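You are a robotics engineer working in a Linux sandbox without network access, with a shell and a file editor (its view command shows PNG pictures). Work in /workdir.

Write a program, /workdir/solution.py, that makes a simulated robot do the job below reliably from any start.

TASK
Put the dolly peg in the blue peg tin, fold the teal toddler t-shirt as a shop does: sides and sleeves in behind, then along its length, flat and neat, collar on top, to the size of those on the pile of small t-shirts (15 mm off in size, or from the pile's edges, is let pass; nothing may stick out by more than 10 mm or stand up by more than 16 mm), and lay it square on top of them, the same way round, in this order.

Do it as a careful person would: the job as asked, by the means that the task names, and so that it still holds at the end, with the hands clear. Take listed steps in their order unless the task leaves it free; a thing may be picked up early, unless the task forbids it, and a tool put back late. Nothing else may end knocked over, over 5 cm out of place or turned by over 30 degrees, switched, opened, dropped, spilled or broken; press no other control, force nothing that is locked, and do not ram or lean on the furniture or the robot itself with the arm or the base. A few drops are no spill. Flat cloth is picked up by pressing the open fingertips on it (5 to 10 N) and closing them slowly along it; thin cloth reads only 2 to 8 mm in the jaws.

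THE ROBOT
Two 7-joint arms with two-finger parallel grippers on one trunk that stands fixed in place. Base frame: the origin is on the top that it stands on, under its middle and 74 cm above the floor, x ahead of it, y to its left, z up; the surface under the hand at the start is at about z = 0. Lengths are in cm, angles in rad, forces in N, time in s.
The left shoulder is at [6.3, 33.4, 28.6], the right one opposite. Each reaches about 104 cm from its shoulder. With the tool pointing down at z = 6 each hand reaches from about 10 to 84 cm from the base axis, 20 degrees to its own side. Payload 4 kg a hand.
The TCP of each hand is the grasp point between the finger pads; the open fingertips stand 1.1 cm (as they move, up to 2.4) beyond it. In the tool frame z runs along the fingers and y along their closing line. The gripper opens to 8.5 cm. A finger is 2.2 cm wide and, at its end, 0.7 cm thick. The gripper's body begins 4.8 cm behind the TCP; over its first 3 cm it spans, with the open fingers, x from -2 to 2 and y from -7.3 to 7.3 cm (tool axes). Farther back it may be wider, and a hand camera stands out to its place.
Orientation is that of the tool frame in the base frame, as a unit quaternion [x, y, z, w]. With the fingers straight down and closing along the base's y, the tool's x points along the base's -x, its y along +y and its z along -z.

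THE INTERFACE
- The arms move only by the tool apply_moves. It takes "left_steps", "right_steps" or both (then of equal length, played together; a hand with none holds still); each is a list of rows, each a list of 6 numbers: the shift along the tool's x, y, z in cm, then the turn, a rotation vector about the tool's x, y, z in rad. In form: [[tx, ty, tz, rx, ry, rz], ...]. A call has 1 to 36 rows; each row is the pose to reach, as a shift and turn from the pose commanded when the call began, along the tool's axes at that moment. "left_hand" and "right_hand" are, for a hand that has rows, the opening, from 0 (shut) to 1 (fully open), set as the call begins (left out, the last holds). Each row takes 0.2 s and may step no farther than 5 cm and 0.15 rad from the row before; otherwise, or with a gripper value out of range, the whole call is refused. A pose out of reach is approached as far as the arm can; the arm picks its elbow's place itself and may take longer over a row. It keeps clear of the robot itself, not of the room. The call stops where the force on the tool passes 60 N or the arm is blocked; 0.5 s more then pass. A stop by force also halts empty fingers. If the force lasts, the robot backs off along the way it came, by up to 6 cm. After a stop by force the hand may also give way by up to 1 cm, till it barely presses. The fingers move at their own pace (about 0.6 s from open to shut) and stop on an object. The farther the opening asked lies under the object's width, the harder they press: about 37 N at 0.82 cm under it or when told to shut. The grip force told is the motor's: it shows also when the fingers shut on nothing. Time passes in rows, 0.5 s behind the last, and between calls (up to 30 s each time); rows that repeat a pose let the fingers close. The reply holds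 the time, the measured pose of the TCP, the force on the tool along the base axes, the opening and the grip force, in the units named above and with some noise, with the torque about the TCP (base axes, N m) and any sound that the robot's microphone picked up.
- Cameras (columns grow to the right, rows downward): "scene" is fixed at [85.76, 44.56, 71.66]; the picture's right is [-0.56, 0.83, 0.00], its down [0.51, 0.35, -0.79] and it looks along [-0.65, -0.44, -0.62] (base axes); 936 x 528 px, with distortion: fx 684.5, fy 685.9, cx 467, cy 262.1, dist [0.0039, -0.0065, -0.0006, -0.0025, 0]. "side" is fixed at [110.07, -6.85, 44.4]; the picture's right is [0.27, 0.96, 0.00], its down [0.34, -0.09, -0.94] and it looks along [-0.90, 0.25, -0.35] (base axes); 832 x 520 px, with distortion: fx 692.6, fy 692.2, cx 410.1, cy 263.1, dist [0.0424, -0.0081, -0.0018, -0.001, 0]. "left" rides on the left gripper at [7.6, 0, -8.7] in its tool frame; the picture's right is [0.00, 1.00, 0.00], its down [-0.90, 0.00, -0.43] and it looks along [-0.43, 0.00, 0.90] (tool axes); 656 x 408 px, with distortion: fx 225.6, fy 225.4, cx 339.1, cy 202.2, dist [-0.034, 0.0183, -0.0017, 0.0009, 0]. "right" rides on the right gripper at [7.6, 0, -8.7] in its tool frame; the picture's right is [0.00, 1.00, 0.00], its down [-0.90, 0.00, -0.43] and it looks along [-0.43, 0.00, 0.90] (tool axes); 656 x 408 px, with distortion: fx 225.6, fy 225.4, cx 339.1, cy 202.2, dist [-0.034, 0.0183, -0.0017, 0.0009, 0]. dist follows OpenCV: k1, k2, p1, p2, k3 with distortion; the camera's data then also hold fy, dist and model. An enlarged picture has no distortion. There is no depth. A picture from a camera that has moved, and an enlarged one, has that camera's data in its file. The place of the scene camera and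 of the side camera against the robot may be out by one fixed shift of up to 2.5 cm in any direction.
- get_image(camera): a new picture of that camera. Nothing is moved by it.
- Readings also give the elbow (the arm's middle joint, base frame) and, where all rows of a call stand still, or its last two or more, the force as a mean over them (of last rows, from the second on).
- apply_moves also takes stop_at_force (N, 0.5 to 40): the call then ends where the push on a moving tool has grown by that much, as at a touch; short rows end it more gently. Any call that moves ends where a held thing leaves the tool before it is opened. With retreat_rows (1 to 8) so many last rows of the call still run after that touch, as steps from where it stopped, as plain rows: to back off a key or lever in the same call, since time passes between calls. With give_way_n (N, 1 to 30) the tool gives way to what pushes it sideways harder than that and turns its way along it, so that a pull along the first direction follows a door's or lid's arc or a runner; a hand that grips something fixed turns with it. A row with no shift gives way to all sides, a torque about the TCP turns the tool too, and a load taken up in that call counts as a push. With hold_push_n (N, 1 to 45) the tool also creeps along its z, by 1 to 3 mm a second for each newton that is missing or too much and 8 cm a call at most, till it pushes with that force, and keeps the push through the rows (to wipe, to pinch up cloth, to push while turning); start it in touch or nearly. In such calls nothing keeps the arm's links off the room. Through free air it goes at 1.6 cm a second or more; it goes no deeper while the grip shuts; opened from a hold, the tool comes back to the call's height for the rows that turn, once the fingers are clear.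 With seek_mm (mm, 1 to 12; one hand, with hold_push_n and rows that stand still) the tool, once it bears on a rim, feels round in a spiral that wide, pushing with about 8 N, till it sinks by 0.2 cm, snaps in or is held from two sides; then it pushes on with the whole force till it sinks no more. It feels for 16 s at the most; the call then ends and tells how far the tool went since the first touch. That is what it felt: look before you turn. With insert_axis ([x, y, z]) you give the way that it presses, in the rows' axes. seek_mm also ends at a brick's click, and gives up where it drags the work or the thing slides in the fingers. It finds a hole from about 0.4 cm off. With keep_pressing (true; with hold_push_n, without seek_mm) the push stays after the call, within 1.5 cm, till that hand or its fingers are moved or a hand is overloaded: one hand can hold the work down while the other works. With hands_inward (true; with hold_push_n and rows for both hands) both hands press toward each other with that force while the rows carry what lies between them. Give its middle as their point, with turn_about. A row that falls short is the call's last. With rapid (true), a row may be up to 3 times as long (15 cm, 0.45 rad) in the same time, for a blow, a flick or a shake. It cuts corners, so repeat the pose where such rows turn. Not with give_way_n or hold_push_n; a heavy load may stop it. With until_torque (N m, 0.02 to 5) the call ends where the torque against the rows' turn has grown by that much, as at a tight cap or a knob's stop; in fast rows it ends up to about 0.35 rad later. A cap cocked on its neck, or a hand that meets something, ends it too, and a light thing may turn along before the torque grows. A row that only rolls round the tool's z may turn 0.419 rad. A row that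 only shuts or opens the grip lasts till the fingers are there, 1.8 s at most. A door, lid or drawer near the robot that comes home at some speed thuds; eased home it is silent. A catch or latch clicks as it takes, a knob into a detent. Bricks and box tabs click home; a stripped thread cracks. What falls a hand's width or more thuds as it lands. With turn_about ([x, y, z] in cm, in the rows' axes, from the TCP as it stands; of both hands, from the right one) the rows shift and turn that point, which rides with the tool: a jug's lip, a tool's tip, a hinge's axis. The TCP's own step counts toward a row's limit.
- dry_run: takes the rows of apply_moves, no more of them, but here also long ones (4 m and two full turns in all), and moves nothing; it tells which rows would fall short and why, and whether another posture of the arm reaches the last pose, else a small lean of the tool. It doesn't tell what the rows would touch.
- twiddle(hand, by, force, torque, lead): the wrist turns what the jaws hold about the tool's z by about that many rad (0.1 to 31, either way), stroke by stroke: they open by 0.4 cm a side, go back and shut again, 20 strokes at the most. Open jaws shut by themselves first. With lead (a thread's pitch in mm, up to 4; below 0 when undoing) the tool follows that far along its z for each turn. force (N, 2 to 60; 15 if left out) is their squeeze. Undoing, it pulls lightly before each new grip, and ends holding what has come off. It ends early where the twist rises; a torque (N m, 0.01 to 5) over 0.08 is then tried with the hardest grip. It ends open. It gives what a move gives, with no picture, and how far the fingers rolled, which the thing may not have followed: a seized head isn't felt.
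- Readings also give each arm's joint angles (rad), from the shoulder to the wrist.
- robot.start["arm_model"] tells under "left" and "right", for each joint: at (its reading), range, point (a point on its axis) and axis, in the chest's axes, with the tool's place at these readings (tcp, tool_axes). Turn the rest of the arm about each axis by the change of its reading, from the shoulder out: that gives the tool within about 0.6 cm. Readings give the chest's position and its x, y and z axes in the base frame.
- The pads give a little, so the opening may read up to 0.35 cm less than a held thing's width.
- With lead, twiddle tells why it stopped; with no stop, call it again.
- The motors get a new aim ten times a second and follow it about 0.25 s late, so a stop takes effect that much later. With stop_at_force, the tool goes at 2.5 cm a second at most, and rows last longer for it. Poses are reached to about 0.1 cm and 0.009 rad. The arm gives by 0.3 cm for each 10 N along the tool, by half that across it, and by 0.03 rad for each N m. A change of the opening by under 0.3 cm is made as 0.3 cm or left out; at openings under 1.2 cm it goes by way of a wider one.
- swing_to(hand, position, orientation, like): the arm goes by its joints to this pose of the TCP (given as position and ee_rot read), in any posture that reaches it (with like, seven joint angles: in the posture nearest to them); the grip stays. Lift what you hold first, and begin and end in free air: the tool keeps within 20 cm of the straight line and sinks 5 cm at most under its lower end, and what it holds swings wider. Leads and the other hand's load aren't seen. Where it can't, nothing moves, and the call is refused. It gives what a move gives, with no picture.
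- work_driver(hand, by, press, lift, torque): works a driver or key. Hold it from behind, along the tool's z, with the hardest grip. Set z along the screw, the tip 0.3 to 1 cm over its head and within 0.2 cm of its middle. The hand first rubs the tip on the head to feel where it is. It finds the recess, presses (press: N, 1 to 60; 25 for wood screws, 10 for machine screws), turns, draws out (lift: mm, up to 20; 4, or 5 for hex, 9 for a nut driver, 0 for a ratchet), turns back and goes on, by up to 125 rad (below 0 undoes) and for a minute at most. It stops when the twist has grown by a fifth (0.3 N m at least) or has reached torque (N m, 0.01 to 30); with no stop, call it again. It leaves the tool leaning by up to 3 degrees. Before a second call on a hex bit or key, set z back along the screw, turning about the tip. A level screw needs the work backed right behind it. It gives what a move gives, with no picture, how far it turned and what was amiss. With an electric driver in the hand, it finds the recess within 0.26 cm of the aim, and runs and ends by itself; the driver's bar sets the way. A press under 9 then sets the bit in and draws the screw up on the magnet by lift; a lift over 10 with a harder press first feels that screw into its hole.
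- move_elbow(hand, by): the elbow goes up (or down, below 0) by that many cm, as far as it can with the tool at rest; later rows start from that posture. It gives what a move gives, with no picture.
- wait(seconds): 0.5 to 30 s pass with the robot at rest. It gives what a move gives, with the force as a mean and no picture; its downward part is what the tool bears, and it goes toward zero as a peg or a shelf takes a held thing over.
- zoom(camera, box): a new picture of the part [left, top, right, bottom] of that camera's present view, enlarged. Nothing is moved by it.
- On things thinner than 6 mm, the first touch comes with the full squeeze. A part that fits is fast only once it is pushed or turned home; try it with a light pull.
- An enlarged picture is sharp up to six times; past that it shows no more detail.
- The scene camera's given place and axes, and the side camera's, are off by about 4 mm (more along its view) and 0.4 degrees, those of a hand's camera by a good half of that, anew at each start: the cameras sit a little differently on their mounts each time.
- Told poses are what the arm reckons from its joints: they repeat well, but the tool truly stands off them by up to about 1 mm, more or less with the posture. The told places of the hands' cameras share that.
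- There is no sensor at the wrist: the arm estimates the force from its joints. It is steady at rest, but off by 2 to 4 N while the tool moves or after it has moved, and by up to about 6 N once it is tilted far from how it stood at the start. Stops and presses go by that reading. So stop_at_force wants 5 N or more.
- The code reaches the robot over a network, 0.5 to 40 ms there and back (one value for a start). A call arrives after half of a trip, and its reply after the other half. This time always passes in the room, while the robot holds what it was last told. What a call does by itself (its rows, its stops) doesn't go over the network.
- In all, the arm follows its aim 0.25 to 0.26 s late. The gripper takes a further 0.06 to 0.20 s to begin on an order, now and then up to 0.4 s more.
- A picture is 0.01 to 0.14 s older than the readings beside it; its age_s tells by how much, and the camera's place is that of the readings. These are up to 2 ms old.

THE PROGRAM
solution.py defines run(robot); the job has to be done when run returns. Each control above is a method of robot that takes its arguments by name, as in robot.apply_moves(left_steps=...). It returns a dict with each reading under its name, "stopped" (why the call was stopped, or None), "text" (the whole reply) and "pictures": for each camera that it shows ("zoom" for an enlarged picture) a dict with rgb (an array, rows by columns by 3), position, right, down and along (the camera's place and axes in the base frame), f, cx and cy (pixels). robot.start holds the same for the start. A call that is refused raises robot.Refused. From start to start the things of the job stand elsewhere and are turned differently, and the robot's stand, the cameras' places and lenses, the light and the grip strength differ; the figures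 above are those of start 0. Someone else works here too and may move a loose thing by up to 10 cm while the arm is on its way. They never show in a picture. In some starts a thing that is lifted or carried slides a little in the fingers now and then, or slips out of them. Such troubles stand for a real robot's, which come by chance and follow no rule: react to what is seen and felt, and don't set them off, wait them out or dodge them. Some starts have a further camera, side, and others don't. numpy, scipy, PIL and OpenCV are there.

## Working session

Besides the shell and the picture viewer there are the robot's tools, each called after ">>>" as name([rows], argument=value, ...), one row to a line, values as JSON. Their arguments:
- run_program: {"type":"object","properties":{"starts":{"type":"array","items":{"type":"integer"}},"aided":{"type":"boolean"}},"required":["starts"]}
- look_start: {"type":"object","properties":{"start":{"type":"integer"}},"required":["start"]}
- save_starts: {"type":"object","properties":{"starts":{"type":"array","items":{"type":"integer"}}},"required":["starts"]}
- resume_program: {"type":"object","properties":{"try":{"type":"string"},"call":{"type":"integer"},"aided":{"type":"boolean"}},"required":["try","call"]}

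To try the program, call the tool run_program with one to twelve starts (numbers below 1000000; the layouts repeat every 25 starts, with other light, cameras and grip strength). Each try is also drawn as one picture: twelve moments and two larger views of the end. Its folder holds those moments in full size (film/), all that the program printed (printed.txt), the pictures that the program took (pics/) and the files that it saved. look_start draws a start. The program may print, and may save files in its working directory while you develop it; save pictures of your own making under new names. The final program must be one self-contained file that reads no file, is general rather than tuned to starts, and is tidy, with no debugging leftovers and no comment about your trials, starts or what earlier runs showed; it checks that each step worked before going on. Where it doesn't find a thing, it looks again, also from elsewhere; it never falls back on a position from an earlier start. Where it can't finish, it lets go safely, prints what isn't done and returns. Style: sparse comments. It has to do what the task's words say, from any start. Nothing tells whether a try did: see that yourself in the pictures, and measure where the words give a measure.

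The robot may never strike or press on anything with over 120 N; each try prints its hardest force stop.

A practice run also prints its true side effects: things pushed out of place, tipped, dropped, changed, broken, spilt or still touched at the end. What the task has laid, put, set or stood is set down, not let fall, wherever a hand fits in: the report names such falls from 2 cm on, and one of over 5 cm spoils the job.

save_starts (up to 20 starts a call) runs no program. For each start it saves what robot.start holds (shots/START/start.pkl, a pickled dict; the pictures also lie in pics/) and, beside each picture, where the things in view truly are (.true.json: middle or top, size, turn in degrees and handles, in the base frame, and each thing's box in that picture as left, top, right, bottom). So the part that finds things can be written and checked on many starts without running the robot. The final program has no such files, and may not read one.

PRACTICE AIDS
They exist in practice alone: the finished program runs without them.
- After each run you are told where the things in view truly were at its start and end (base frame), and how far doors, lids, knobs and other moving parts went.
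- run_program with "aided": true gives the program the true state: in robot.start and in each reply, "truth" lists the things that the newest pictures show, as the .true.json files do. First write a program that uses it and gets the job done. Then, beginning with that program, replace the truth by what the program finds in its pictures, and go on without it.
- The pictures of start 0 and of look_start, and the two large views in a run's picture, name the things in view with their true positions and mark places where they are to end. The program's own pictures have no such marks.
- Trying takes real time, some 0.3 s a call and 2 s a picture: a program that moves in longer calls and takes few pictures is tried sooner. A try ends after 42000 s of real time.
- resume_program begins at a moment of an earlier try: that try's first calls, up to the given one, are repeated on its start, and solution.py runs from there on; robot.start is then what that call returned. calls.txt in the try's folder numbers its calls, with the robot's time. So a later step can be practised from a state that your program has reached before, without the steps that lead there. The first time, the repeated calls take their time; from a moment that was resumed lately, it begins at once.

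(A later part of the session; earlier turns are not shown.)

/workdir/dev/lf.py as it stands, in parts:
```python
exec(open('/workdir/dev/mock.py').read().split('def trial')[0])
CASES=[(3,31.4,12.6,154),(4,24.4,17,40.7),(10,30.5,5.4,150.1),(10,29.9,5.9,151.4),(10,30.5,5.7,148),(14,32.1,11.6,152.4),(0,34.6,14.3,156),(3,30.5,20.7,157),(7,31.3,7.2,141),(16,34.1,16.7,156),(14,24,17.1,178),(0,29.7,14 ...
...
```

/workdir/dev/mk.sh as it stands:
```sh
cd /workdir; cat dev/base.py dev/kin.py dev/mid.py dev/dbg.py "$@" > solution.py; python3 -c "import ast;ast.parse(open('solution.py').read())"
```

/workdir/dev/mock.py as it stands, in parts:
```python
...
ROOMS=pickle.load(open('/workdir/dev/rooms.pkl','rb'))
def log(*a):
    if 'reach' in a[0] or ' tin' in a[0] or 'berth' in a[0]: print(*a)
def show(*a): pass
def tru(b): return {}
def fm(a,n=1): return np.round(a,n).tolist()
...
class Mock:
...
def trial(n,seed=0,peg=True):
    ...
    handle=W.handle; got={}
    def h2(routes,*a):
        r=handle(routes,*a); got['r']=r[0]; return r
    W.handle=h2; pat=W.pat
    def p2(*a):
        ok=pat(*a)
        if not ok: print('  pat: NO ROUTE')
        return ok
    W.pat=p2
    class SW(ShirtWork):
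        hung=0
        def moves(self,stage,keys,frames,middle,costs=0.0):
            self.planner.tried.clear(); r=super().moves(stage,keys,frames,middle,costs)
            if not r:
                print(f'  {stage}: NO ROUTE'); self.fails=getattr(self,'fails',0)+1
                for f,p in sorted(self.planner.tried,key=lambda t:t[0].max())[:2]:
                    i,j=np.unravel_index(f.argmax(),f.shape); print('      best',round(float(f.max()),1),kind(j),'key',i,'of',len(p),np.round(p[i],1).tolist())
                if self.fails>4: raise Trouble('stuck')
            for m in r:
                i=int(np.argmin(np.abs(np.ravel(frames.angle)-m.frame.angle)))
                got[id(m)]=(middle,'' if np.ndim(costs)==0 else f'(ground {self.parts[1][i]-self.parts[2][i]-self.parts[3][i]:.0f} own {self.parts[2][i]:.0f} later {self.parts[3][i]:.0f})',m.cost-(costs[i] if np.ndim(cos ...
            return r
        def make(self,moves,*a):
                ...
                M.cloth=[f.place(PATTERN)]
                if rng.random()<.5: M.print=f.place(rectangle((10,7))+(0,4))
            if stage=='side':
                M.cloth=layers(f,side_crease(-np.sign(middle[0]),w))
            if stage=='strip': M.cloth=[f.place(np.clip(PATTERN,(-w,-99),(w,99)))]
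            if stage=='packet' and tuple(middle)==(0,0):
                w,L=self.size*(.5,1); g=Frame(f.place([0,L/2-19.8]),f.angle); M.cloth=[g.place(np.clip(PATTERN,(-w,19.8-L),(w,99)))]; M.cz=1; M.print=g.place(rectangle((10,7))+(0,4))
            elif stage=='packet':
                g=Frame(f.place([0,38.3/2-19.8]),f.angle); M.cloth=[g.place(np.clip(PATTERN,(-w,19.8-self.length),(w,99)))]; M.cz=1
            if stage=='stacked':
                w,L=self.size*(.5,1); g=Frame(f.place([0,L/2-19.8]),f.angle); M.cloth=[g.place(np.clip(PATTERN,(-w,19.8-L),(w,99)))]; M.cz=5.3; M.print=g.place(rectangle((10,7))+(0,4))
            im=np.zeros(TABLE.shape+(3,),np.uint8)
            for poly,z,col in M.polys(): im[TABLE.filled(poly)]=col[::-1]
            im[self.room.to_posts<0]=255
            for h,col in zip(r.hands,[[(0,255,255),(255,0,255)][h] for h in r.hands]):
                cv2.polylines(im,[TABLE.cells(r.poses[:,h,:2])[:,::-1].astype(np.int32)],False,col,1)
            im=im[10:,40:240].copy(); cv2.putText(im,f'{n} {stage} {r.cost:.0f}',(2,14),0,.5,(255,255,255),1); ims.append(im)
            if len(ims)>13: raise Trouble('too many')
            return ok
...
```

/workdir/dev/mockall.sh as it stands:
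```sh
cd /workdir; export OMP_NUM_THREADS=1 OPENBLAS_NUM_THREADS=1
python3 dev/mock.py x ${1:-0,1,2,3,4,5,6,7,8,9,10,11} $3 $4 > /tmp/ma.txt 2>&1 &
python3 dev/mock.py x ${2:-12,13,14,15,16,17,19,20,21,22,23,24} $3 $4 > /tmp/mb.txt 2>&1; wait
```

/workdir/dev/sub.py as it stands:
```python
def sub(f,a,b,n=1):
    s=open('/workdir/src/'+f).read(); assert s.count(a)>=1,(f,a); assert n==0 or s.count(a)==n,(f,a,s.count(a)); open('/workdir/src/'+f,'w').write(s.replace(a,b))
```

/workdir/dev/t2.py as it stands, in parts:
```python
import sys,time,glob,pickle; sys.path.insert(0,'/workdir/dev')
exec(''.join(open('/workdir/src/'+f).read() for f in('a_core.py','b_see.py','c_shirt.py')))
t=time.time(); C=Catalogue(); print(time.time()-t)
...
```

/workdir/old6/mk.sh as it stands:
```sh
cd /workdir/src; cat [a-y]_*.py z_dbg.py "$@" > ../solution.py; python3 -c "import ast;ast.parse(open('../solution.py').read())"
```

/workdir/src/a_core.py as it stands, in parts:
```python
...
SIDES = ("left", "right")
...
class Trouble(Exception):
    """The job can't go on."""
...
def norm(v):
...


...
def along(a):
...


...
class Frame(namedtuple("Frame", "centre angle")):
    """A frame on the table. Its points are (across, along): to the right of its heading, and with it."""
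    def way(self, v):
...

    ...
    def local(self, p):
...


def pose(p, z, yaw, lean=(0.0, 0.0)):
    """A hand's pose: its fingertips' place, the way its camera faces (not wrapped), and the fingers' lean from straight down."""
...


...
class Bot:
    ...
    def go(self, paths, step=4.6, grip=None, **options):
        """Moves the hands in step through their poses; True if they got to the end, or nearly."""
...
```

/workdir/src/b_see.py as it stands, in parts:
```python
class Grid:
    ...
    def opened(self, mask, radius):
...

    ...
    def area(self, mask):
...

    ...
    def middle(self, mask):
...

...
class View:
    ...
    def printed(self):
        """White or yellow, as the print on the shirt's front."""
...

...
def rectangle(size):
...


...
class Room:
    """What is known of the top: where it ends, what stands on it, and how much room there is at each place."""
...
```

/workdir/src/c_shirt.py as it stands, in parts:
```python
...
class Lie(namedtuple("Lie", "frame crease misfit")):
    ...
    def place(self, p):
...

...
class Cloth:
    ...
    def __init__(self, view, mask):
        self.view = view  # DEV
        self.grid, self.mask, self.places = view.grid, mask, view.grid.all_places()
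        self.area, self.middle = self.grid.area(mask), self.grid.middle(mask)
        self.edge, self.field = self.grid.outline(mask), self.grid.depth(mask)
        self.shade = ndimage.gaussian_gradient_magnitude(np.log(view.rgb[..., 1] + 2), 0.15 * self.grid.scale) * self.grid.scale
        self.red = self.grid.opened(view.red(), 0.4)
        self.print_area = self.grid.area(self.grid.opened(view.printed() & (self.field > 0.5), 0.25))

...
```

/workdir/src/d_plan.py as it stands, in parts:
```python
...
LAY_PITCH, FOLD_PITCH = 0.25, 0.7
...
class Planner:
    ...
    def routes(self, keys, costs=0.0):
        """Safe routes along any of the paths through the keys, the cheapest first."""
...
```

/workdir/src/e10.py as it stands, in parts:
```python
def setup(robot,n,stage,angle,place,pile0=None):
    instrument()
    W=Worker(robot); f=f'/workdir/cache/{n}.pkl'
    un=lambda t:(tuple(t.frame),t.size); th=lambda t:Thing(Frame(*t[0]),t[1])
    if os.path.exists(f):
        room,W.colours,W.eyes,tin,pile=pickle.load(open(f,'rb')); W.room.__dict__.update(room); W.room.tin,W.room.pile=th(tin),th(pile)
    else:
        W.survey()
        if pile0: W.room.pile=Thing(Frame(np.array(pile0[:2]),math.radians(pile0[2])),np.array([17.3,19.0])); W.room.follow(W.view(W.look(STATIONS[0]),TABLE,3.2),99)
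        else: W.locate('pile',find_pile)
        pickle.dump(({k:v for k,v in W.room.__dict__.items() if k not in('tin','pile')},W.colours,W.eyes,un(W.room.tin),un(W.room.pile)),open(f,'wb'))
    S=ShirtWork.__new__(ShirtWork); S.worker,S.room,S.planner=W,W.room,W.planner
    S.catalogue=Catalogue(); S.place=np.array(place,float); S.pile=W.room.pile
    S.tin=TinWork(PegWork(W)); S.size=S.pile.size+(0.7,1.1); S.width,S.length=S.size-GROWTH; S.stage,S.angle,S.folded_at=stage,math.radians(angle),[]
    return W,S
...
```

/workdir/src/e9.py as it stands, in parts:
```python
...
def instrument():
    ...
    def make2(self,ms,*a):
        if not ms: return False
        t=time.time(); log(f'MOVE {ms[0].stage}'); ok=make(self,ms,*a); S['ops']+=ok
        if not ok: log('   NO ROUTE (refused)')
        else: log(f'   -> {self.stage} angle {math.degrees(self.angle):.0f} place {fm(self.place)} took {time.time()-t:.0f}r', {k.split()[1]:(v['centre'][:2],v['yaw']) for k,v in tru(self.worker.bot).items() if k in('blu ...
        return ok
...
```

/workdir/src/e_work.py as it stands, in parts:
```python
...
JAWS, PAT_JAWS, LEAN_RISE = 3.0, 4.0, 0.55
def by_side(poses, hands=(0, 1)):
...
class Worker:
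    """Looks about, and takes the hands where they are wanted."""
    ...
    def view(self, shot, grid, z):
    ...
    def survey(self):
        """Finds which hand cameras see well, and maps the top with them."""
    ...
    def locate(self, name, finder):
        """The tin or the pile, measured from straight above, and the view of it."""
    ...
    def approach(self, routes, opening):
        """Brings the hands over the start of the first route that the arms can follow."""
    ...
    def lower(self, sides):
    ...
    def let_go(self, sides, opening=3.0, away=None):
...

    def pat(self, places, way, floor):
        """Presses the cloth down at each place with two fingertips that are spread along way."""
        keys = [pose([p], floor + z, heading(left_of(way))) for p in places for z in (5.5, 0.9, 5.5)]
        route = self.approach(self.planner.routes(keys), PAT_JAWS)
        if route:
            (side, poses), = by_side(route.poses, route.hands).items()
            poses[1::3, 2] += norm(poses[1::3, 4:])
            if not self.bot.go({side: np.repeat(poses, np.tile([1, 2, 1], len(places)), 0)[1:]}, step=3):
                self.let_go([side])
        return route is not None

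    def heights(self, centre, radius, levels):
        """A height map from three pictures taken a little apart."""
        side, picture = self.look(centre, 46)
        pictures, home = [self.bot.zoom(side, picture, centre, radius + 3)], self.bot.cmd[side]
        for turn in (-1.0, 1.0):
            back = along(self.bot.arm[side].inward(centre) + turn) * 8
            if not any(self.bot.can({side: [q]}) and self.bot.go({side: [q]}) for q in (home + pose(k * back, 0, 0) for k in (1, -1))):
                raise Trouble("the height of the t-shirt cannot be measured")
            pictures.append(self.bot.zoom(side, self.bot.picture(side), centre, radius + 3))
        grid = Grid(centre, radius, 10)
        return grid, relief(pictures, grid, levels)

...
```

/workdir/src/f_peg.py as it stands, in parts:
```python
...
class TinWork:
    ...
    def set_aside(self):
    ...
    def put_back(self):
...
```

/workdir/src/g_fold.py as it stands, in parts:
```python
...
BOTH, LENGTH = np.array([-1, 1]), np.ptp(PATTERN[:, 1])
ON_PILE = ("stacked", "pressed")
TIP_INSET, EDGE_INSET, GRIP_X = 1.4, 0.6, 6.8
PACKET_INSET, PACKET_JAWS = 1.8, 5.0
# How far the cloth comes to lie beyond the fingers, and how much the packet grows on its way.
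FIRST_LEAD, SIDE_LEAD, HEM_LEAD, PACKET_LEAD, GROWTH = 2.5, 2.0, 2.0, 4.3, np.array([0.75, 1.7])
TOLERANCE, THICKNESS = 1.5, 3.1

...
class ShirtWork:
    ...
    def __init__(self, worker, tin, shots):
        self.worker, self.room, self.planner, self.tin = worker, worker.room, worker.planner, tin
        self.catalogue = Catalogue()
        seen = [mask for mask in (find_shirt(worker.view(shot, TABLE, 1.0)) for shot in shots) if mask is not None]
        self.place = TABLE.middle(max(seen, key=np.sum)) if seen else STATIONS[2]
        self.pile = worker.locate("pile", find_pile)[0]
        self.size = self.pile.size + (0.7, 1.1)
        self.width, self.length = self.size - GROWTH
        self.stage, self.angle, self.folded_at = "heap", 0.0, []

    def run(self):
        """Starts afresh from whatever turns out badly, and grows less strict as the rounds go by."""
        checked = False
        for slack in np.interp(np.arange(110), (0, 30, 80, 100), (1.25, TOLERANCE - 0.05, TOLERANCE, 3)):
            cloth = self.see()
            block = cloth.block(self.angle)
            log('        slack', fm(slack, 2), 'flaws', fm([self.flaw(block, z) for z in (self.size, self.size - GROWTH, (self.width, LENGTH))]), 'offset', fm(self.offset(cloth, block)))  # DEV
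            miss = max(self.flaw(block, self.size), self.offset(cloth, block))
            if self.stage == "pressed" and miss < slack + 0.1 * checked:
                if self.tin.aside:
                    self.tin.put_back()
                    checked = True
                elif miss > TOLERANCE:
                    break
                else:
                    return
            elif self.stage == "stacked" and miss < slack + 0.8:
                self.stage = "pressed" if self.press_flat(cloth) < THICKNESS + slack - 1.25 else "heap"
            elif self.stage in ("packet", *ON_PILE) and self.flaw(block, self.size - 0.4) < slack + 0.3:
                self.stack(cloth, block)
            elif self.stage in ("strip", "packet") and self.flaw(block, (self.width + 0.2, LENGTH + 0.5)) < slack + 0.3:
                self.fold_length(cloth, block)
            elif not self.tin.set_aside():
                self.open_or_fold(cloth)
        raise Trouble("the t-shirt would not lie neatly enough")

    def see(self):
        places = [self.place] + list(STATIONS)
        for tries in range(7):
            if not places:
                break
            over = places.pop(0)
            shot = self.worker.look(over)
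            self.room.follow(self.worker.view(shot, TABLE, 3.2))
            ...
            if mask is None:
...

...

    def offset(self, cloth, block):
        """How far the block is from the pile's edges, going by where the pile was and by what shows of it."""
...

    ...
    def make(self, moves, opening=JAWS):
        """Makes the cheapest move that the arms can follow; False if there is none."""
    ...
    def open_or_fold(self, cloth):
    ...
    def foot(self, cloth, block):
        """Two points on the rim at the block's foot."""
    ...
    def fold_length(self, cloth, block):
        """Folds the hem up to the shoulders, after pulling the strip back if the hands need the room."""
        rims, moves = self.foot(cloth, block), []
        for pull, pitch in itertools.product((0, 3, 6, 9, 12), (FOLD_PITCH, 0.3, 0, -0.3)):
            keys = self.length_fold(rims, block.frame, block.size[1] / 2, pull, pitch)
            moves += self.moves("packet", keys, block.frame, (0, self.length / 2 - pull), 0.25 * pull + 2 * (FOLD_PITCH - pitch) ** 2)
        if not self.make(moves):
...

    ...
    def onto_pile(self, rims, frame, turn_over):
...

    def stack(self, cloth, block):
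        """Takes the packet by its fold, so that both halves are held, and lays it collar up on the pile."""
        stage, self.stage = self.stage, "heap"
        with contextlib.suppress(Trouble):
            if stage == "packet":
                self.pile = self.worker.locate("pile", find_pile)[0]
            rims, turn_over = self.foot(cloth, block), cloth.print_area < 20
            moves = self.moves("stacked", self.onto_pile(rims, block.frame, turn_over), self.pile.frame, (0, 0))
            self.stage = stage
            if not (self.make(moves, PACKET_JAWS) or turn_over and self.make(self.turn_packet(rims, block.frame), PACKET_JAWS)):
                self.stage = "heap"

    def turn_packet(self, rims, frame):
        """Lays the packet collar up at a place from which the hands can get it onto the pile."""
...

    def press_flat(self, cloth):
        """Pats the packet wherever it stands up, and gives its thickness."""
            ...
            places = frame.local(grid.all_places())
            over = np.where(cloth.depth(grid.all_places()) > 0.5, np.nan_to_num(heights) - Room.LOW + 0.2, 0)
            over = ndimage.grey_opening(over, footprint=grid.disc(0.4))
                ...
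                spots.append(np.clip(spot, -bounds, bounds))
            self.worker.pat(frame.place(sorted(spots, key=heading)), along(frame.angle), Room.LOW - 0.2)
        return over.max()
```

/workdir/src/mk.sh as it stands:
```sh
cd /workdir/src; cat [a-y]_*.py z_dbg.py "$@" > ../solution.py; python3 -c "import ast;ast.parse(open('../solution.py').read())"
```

```bash
cd /workdir && python3 - <<'E'
exec(open('dev/sub.py').read())
sub('g_fold.py','''itertools.product((0, 3, 6, 9, 12), (FOLD_PITCH, 0.3, 0, -0.3))''','''itertools.product((0, 3, 6, 9), (FOLD_PITCH, 0.3, 0))''')
sub('g_fold.py',"0.25 * pull + 2 *","0.06 * pull + 2 *")
sub('g_fold.py',"np.array([0.75, 1.7])","np.array([0.35, 1.2])")
sub('g_fold.py','''self.stage, self.angle, self.folded_at = "heap", 0.0, []''','''self.stage, self.angle, self.folded_at, self.slides = "heap", 0.0, [], 0''')
s=open('src/g_fold.py').read()
a=s.index("    def run(self):"); b=s.index("    def see(self):")
s=s[:a]+'''    def run(self):
        """Starts afresh from whatever turns out badly, and grows less strict as the rounds go by."""
        checked = False
        for slack in np.interp(np.arange(120), (0, 40, 90, 110), (1.25, TOLERANCE - 0.05, TOLERANCE, 3)):
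            cloth = self.see()
            block = cloth.block(self.angle)
            log('        slack', fm(slack, 2), 'flaws', fm([self.flaw(block, z) for z in (self.size, self.size + (-0.2, 0.7), (self.width - 0.2, LENGTH + 0.5))]), 'offset', fm(self.offset(cloth, block)), 'askew', fm(self.askew(block)))  # DEV
            flaw = self.flaw(block, self.size) if self.faces_right(cloth, block) else np.inf
            miss = max(flaw, self.offset(cloth, block))
            if self.stage in ON_PILE and flaw < slack + 0.8 and self.slides and ON_PILE[self.stage] < self.askew(block) < 6:
                self.square(block)
            elif self.stage == "stacked" and miss < slack + 0.8:
                self.stage = "pressed" if self.press_flat(cloth) < THICKNESS + slack - 1.25 else "heap"
            elif self.stage == "pressed" and miss < slack + 0.1 * checked:
                if self.tin.aside:
                    self.tin.put_back()
                    checked = True
                elif miss > TOLERANCE:
                    break
                else:
                    return
            elif self.stage == "packet" and self.flaw(block, self.size + (-0.2, 0.7)) < slack + 0.3:
                self.stack(cloth, block)
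            elif self.stage in ("strip", "packet") and self.flaw(block, (self.width - 0.2, LENGTH + 0.5)) < slack + 0.3:
                self.fold_length(cloth, block)
            elif not self.tin.set_aside():
                self.open_or_fold(cloth)
        raise Trouble("the t-shirt would not lie neatly enough")

'''+s[b:]
s=s.replace('''    def offset(self, cloth, block):''','''    def faces_right(self, cloth, block):
        """Whether the print is on top and toward the foot, as it is when the collar is where it belongs."""
        return cloth.print_area > 20 and block.frame.local(cloth.grid.middle(cloth.print))[1] < 0

    def askew(self, block):
        """How far the block's corners have to go for it to lie square on the pile."""
        corners = rectangle(self.size)
        return np.abs(self.pile.frame.local(block.frame.place(corners)) - corners).max()

    def offset(self, cloth, block):''')
s=s.replace('ON_PILE = ("stacked", "pressed")','''# The stages at which the shirt is on the pile, and how far askew it may lie at each.
ON_PILE = {"stacked": 0.5, "pressed": 0.7}''')
a=s.index("    def stack(self"); b=s.index("    def turn_packet")
s=s[:a]+'''    def stack(self, cloth, block):
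        """Takes the packet by its fold, so that both halves are held, and lays it collar up on the pile."""
        self.stage, self.slides = "heap", 4
        with contextlib.suppress(Trouble):
            self.pile = self.worker.locate("pile", find_pile)[0]
            rims, turn_over = self.foot(cloth, block), cloth.print_area < 20
            moves = self.moves("stacked", self.onto_pile(rims, block.frame, turn_over), self.pile.frame, (0, 0))
            self.stage = "packet"
            if not (self.make(moves, PACKET_JAWS) or turn_over and self.make(self.turn_packet(rims, block.frame), PACKET_JAWS)):
                self.stage = "heap"

'''+s[b:]
s=s.replace('''    def press_flat(self, cloth):''','''    def square(self, block):
        """Slides the packet to its place, and a little toward the collar, as patting spreads it the other way."""
        spots = np.array([[(-6, y), (6, y)] for y in (0, 3)], float)
        ends = self.pile.frame.place(spots + (0, 0.2))
        self.worker.slide(block.frame.place(spots), ends, (block.frame.angle, self.pile.frame.angle), PILE_TOP)
        self.stage, self.slides = "stacked", self.slides - 1

    def press_flat(self, cloth):''')
s=s.replace("np.nan_to_num(heights) - Room.LOW + 0.2, 0)","np.nan_to_num(heights) - PILE_TOP, 0)").replace("along(frame.angle), Room.LOW - 0.2)","frame.angle, PILE_TOP)")
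s=s.replace("TOLERANCE, THICKNESS = 1.5, 3.1","TOLERANCE, THICKNESS, PILE_TOP = 1.5, 3.1, Room.LOW - 0.2")
open('src/g_fold.py','w').write(s)
sub('c_shirt.py','''        self.print_area = self.grid.area(self.grid.opened(view.printed() & (self.field > 0.5), 0.25))''','''        self.print = self.grid.opened(view.printed() & (self.field > 0.5), 0.25)
        self.print_area = self.grid.area(self.print)''')
s=open('src/e_work.py').read()
a=s.index("    def pat(self"); b=s.index("    def heights")
s=s[:a]+'''    def touching(self, keys):
        """Brings the hands over the keys, and gives their paths, raised where a leaning finger reaches lower."""
        route = self.approach(self.planner.routes(keys), PAT_JAWS)
        paths = by_side(route.poses, route.hands) if route else {}
        return {s: p + pose((0, 0), norm(p[:, 4:]), 0) for s, p in paths.items()}

    def pat(self, places, angle, floor):
        """Presses the cloth down at each place with two fingertips that are spread along angle."""
        paths = self.touching([pose([p], floor + z, angle + math.pi / 2) for p in places for z in (5.5, 0.9, 5.5)])
        if paths and not self.bot.go({s: np.repeat(p, np.tile([1, 2, 1], len(places)), 0) for s, p in paths.items()}, step=3):
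            self.let_go(paths)
        return bool(paths)  # DEV

    def slide(self, starts, ends, angles, floor):
        """Presses both hands lightly on the cloth, and moves it from a pair of starts to their ends."""
        first, last = np.unwrap(angles) + math.pi / 2
        paths = self.touching([pose(starts, floor + z, first) for z in (5.5, 0.9)] + [pose(ends, floor + z, last) for z in (0.9, 5.5)])
        log('   slide', {s: fm(p[1], 2) for s, p in paths.items()})  # DEV
        for key, step in ((1, 2), (2, 1), (3, 2)) if paths else ():
            self.bot.go({s: [p[key]] for s, p in paths.items()}, step=step)
            log('        F', [self.bot.last[s + '_ft_force'] for s in paths], tru(self.bot).get('folded red t-shirt', {}).get('centre')) if key < 3 else 0  # DEV

'''+s[b:]
open('src/e_work.py','w').write(s)
sub('e9.py',"        if not r:\n            f,p=min","        if stage=='packet' and np.ndim(costs)==0: return r\n        if not r:\n            f,p=min")
sub('e9.py',"        if not ms: return False\n","        if not ms: return False\n        if ms[0].stage=='packet': m=min(ms,key=lambda m:m.cost); log(f'   plan packet {len(ms)} routes cost {m.cost:.1f} pull',fm(norm(m.poses[2,0,:2]-m.poses[1,0,:2])))\n")
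sub('e10.py',"S.stage,S.angle,S.folded_at=stage,math.radians(angle),[]","S.stage,S.angle,S.folded_at,S.slides=stage,math.radians(angle),[],4")
s=open('dev/mock.py').read()
s=s.replace("M.cz=5.3; M.print=g.place(rectangle((10,7))+(0,4))","M.cz=5.3; M.print=g.place(rectangle((10,7))+(0,4)); M.cloth=[M.cloth[0]+(1,-1)]")
s=s.replace("    W.pat=p2\n","    W.pat=p2; slide=W.slide\n    def s2(a,e,*k):\n        n=M.ncall; slide(a,e,*k); M.cloth=[M.cloth[0]+(e-a).mean((0,1))]\n    W.slide=s2\n")
s=s.replace("if 'reach' in a[0] or","if 'reach' in a[0] or 'slide' in a[0] or")
s=s.replace("            if not r:\n                print(f'  {stage}: NO ROUTE')","            if not r and stage!='packet':\n                print(f'  {stage}: NO ROUTE')")
open('dev/mock.py','w').write(s)
E
OMP_NUM_THREADS=1 python3 dev/lf.py > /dev/null; timeout 560 sh dev/mockall.sh 5,17,7,11,9 10,0,13,4,2 nopeg; grep -hE "layout|slide|packet|stacked|side|NO ROUTE|done|TROUBLE|Error|FAULT" /tmp/ma.txt /tmp/mb.txt | cut -c1-200
```

```text
Still running in the background as job /tmp/bash_jobs.1000/4fcd27d76fe7 (pid 15551).
```

```bash
cat /tmp/bash_jobs.1000/4fcd27d76fe7/stdout | sed 's/, /,/g'; cat /tmp/bash_jobs.1000/4fcd27d76fe7/stderr | tail
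```

```text
layout 5
  side      3.1 (ground 36 own 4 later 3) at [37. 11.]  130 hands (1,0) pinch lean [0.01 0.  ] max [0.7 0.7] end [0.7 0.7] 27.9s
  packet    1.2  at [36. 12.]  130 hands (1,0) pinch lean [0.13 0.11] max [0.23 0.22] end [0.17 0.19] 1.6s
  side      3.8 (ground 36 own 5 later 5) at [37. 11.]  131 hands (1,0) pinch lean [0. 0.] max [0.7 0.7] end [0.7 0.7] 26.0s
5 TROUBLE too many calls 224 sim 365 cpu 145
layout 17
  side      3.0 (ground 41 own 4 later 2) at [38. 10.]  131 hands (1,0) pinch lean [0.02 0.  ] max [0.7 0.7] end [0.7 0.7] 25.6s
  packet    1.1  at [38. 11.]  131 hands (1,0) pinch lean [0.13 0.11] max [0.26 0.23] end [0.22 0.2 ] 1.4s
  side      2.9 (ground 41 own 4 later 5) at [38. 10.]  132 hands (1,0) pinch lean [0.01 0.  ] max [0.7 0.7] end [0.7 0.7] 23.1s
17 TROUBLE too many calls 226 sim 359 cpu 137
layout 7
  side      2.1 (ground 33 own 3 later 3) at [38. 10.]  134 hands (1,0) pinch lean [0.   0.01] max [0.7 0.7] end [0.7 0.7] 23.9s
  packet    1.1  at [38. 10.]  134 hands (1,0) pinch lean [0.13 0.11] max [0.31 0.2 ] end [0.29 0.17] 1.5s
  side      2.4 (ground 33 own 4 later 5) at [38. 10.]  134 hands (1,0) pinch lean [0. 0.] max [0.7 0.7] end [0.7 0.7] 29.0s
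7 TROUBLE too many calls 226 sim 366 cpu 137
layout 10
  side      3.0 (ground 10 own 3 later 14) at [29.  7.]  149 hands (1,0) pinch lean [0.   0.01] max [0.7 0.7] end [0.7 0.7] 27.9s
  packet    1.8  at [28.  8.]  149 hands (1,0) pinch lean [0.13 0.11] max [0.34 0.15] end [0.34 0.13] 1.6s
  side      3.4 (ground 12 own 4 later 14) at [29.  7.]  150 hands (1,0) pinch lean [0.   0.01] max [0.7 0.7] end [0.7 0.7] 25.9s
10 TROUBLE too many calls 230 sim 383 cpu 144
layout 0
  side      2.3 (ground 5 own 1 later 3) at [32. 10.]  149 hands (1,0) pinch lean [0.   0.01] max [0.78 0.7 ] end [0.68 0.7 ] 26.7s
  packet    1.7  at [32. 10.]  149 hands (1,0) pinch lean [0.13 0.11] max [0.36 0.13] end [0.35 0.1 ] 1.6s
  side      2.5 (ground 5 own 1 later 5) at [31. 10.]  150 hands (1,0) pinch lean [0.   0.01] max [0.77 0.7 ] end [0.69 0.7 ] 23.5s
0 TROUBLE too many calls 230 sim 380 cpu 139
layout 13
  side      2.8 (ground 2 own 2 later 2) at [ 27. -11.]  199 hands (0,1) pinch lean [0.01 0.  ] max [0.7 0.7] end [0.7 0.7] 24.2s
  packet    2.0  at [ 27. -11.]  199 hands (1,0) pinch lean [0.11 0.13] max [0.16 0.36] end [0.15 0.36] 1.7s
  side      1.8 (ground 2 own 1 later 1) at [24. -0.]  290 hands (0,1) pinch lean [0.02 0.01] max [0.7 0.7] end [0.7 0.7] 30.9s
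  packet    1.0  at [25. -1.]  290 hands (0,1) pinch lean [0.12 0.  ] max [0.29 0.08] end [0.29 0.07] 1.8s
13 TROUBLE too many calls 208 sim 347 cpu 142
```

```bash
cd /workdir && sed -i 's/(-w,19.8-self.length),(w,99)))\]; M.cz=1$/(-w,19.8-self.length-1.7),(w,99)))]; M.cz=1/; s/g=Frame(f.place(\[0,38.3\/2-19.8\]),f.angle); M.cloth/g=Frame(f.place([0,38.3\/2-19.8]),f.angle); M.cloth/' dev/mock.py && grep -c "length-1.7" dev/mock.py && cat > dev/sl.py <<'E'
exec(open('/workdir/dev/mock.py').read().split('def trial')[0])
for n in ROOMS:
    M=Mock(n); W=Worker(M); M.worker=W
    for h in SIDES: M.q[h]=W.bot.cmd[h]
    M.tin=Frame(np.array([200.,0]),0); W.survey(); f=M.pile
    spots=np.array([[(-6,y),(6,y)] for y in (0,3)],float); a=f.angle+math.pi/2
    r=W.planner.routes([pose(f.place(spots+(-1,-1)),4.1+z,a) for z in (5.5,.9)]+[pose(f.place(spots),4.1+z,a) for z in (.9,5.5)])
    print(n,len(r),r and (fm(r[0].cost),r[0].index,fm(f.local(f.centre+r[0].poses[1,:,4:]),2),fm(f.local(f.centre+r[0].poses[2,:,4:]),2),fm(r[0].poses[2,:,3]-r[0].poses[1,:,3],2)))
E
OMP_NUM_THREADS=1 python3 dev/sl.py | sed 's/, /,/g' & timeout 400 sh dev/mockall.sh 5 13 nopeg; wait; grep -hE "layout|slide|packet|stacked|side|NO ROUTE|done|TROUBLE|Error|FAULT" /tmp/ma.txt /tmp/mb.txt | cut -c1-200
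```

```text
1
0 8 (0.9,np.int64(1),[[0.18,-0.0],[-0.16,-0.0]],[[0.19,0.0],[-0.17,-0.0]],[-0.0,0.0])
1 16 (0.1,np.int64(0),[[0.02,-0.0],[-0.02,0.0]],[[0.02,-0.01],[-0.02,0.01]],[0.0,-0.0])
2 8 (0.7,np.int64(1),[[0.16,0.0],[0.17,-0.02]],[[0.06,0.0],[0.06,-0.09]],[-0.0,0.0])
3 8 (0.9,np.int64(1),[[0.18,-0.0],[-0.16,-0.0]],[[0.19,-0.0],[-0.17,-0.0]],[-0.0,0.0])
4 16 (0.1,np.int64(1),[[-0.01,-0.0],[0.02,0.0]],[[-0.02,-0.01],[0.02,0.01]],[0.0,-0.0])
5 8 (0.3,np.int64(1),[[0.08,0.0],[0.09,-0.02]],[[0.04,0.05],[0.02,-0.04]],[0.01,0.0])
6 16 (0.1,np.int64(1),[[0.03,-0.0],[-0.02,0.0]],[[0.03,-0.02],[-0.02,0.02]],[0.0,-0.0])
7 8 (0.2,np.int64(1),[[0.02,0.0],[-0.04,-0.03]],[[0.02,0.03],[-0.02,-0.02]],[0.01,0.0])
8 16 (0.1,np.int64(0),[[-0.04,-0.0],[0.06,0.0]],[[-0.03,-0.03],[0.04,0.03]],[0.0,-0.0])
9 7 (2.2,np.int64(1),[[0.19,-0.04],[0.2,-0.02]],[[0.09,-0.14],[0.07,-0.09]],[0.05,-0.0])
10 16 (0.1,np.int64(1),[[0.01,0.0],[-0.02,-0.0]],[[0.02,0.0],[-0.02,-0.0]],[0.0,0.0])
11 3 (7.5,np.int64(1),[[-0.08,-0.19],[-0.35,0.03]],[[0.04,-0.28],[-0.2,0.12]],[-0.01,0.0])
12 8 (0.6,np.int64(0),[[0.06,0.01],[-0.01,-0.0]],[[0.04,0.1],[-0.01,-0.01]],[0.0,0.0])
13 15 (0.1,np.int64(0),[[-0.04,-0.0],[0.06,0.0]],[[-0.03,-0.03],[0.05,0.04]],[0.0,-0.0])
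14 8 (0.2,np.int64(0),[[0.04,0.01],[-0.01,-0.0]],[[0.03,0.06],[-0.01,-0.0]],[0.01,0.0])
15 16 (0.1,np.int64(1),[[-0.04,-0.0],[0.06,0.0]],[[-0.03,-0.03],[0.04,0.03]],[0.0,-0.0])
16 16 (0.1,np.int64(1),[[0.01,0.0],[-0.01,-0.0]],[[0.02,0.0],[-0.02,-0.0]],[0.0,-0.0])
17 7 (0.4,np.int64(1),[[0.07,0.01],[0.06,-0.02]],[[0.04,0.08],[0.01,-0.02]],[0.0,0.0])
19 8 (1.4,np.int64(1),[[0.16,-0.02],[0.18,-0.02]],[[0.07,-0.1],[0.04,-0.07]],[0.03,-0.0])
20 16 (0.1,np.int64(1),[[-0.02,-0.0],[0.03,0.0]],[[-0.02,-0.02],[0.03,0.02]],[0.0,-0.0])
21 8 (1.2,np.int64(1),[[0.21,0.0],[0.23,-0.04]],[[0.07,0.01],[0.06,-0.1]],[-0.0,0.0])
22 8 (0.2,np.int64(1),[[0.01,-0.0],[-0.09,-0.01]],[[0.01,-0.0],[-0.03,-0.02]],[-0.0,0.0])
23 16 (0.1,np.int64(1),[[-0.05,-0.0],[0.06,0.0]],[[-0.03,-0.03],[0.04,0.03]],[0.0,-0.0])
24 8 (0.9,np.int64(1),[[0.18,-0.0],[-0.16,-0.0]],[[0.19,-0.0],[-0.17,-0.0]],[-0.0,0.0])
layout 5
  side      3.1 (ground 36 own 4 later 3) at [37. 11.]  130 hands (1, 0) pinch lean [0.01 0.  ] max [0.7 0.7] end [0.7 0.7] 27.5s
  packet    1.2  at [36. 12.]  130 hands (1, 0) pinch lean [0.13 0.11] max [0.23 0.22] end [0.17 0.19] 1.8s
  stacked   3.2  at [ 17. -13.]   31 hands (1, 0) pinch lean [0.13 0.11] max [0.34 0.72] end [0.34 0.71] 0.6s
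   slide {'left': [17.35, -7.04, 5.07, -0.98, 0.05, -0.05], 'right': [23.54, -17.32, 5.05, 2.11, 0.01, -0.05]}
5 done calls 237 sim 354 cpu 101
layout 13
  side      2.8 (ground 2 own 2 later 2) at [ 27. -11.]  199 hands (0, 1) pinch lean [0.01 0.  ] max [0.7 0.7] end [0.7 0.7] 26.0s
  packet    2.0  at [ 27. -11.]  199 hands (1, 0) pinch lean [0.11 0.13] max [0.16 0.36] end [0.15 0.36] 1.7s
  stacked   2.9  at [50. 20.]  103 hands (1, 0) pinch lean [0.12 0.12] max [0.75 0.5 ] end [0.2  0.19] 0.7s
   slide {'right': [45.27, 17.77, 5.07, 6.51, 0.07, 0.02], 'left': [56.96, 20.48, 5.05, 3.37, -0.05, -0.01]}
   slide {'right': [44.11, 19.38, 5.07, 6.51, 0.06, 0.02], 'left': [55.81, 22.08, 5.05, 3.37, -0.04, -0.01]}
13 done calls 193 sim 289 cpu 89
```

```bash
cd /workdir && sed -i 's/for y in (0, 3)\], float)/for y in (0, 2.5)])/' src/g_fold.py && echo "LIMIT=(28,5600)" > src/v2.txt && sh src/mk.sh e9.py v2.txt && python3 -m pyflakes solution.py 2>/dev/null | head
```

```text
(no output)
```

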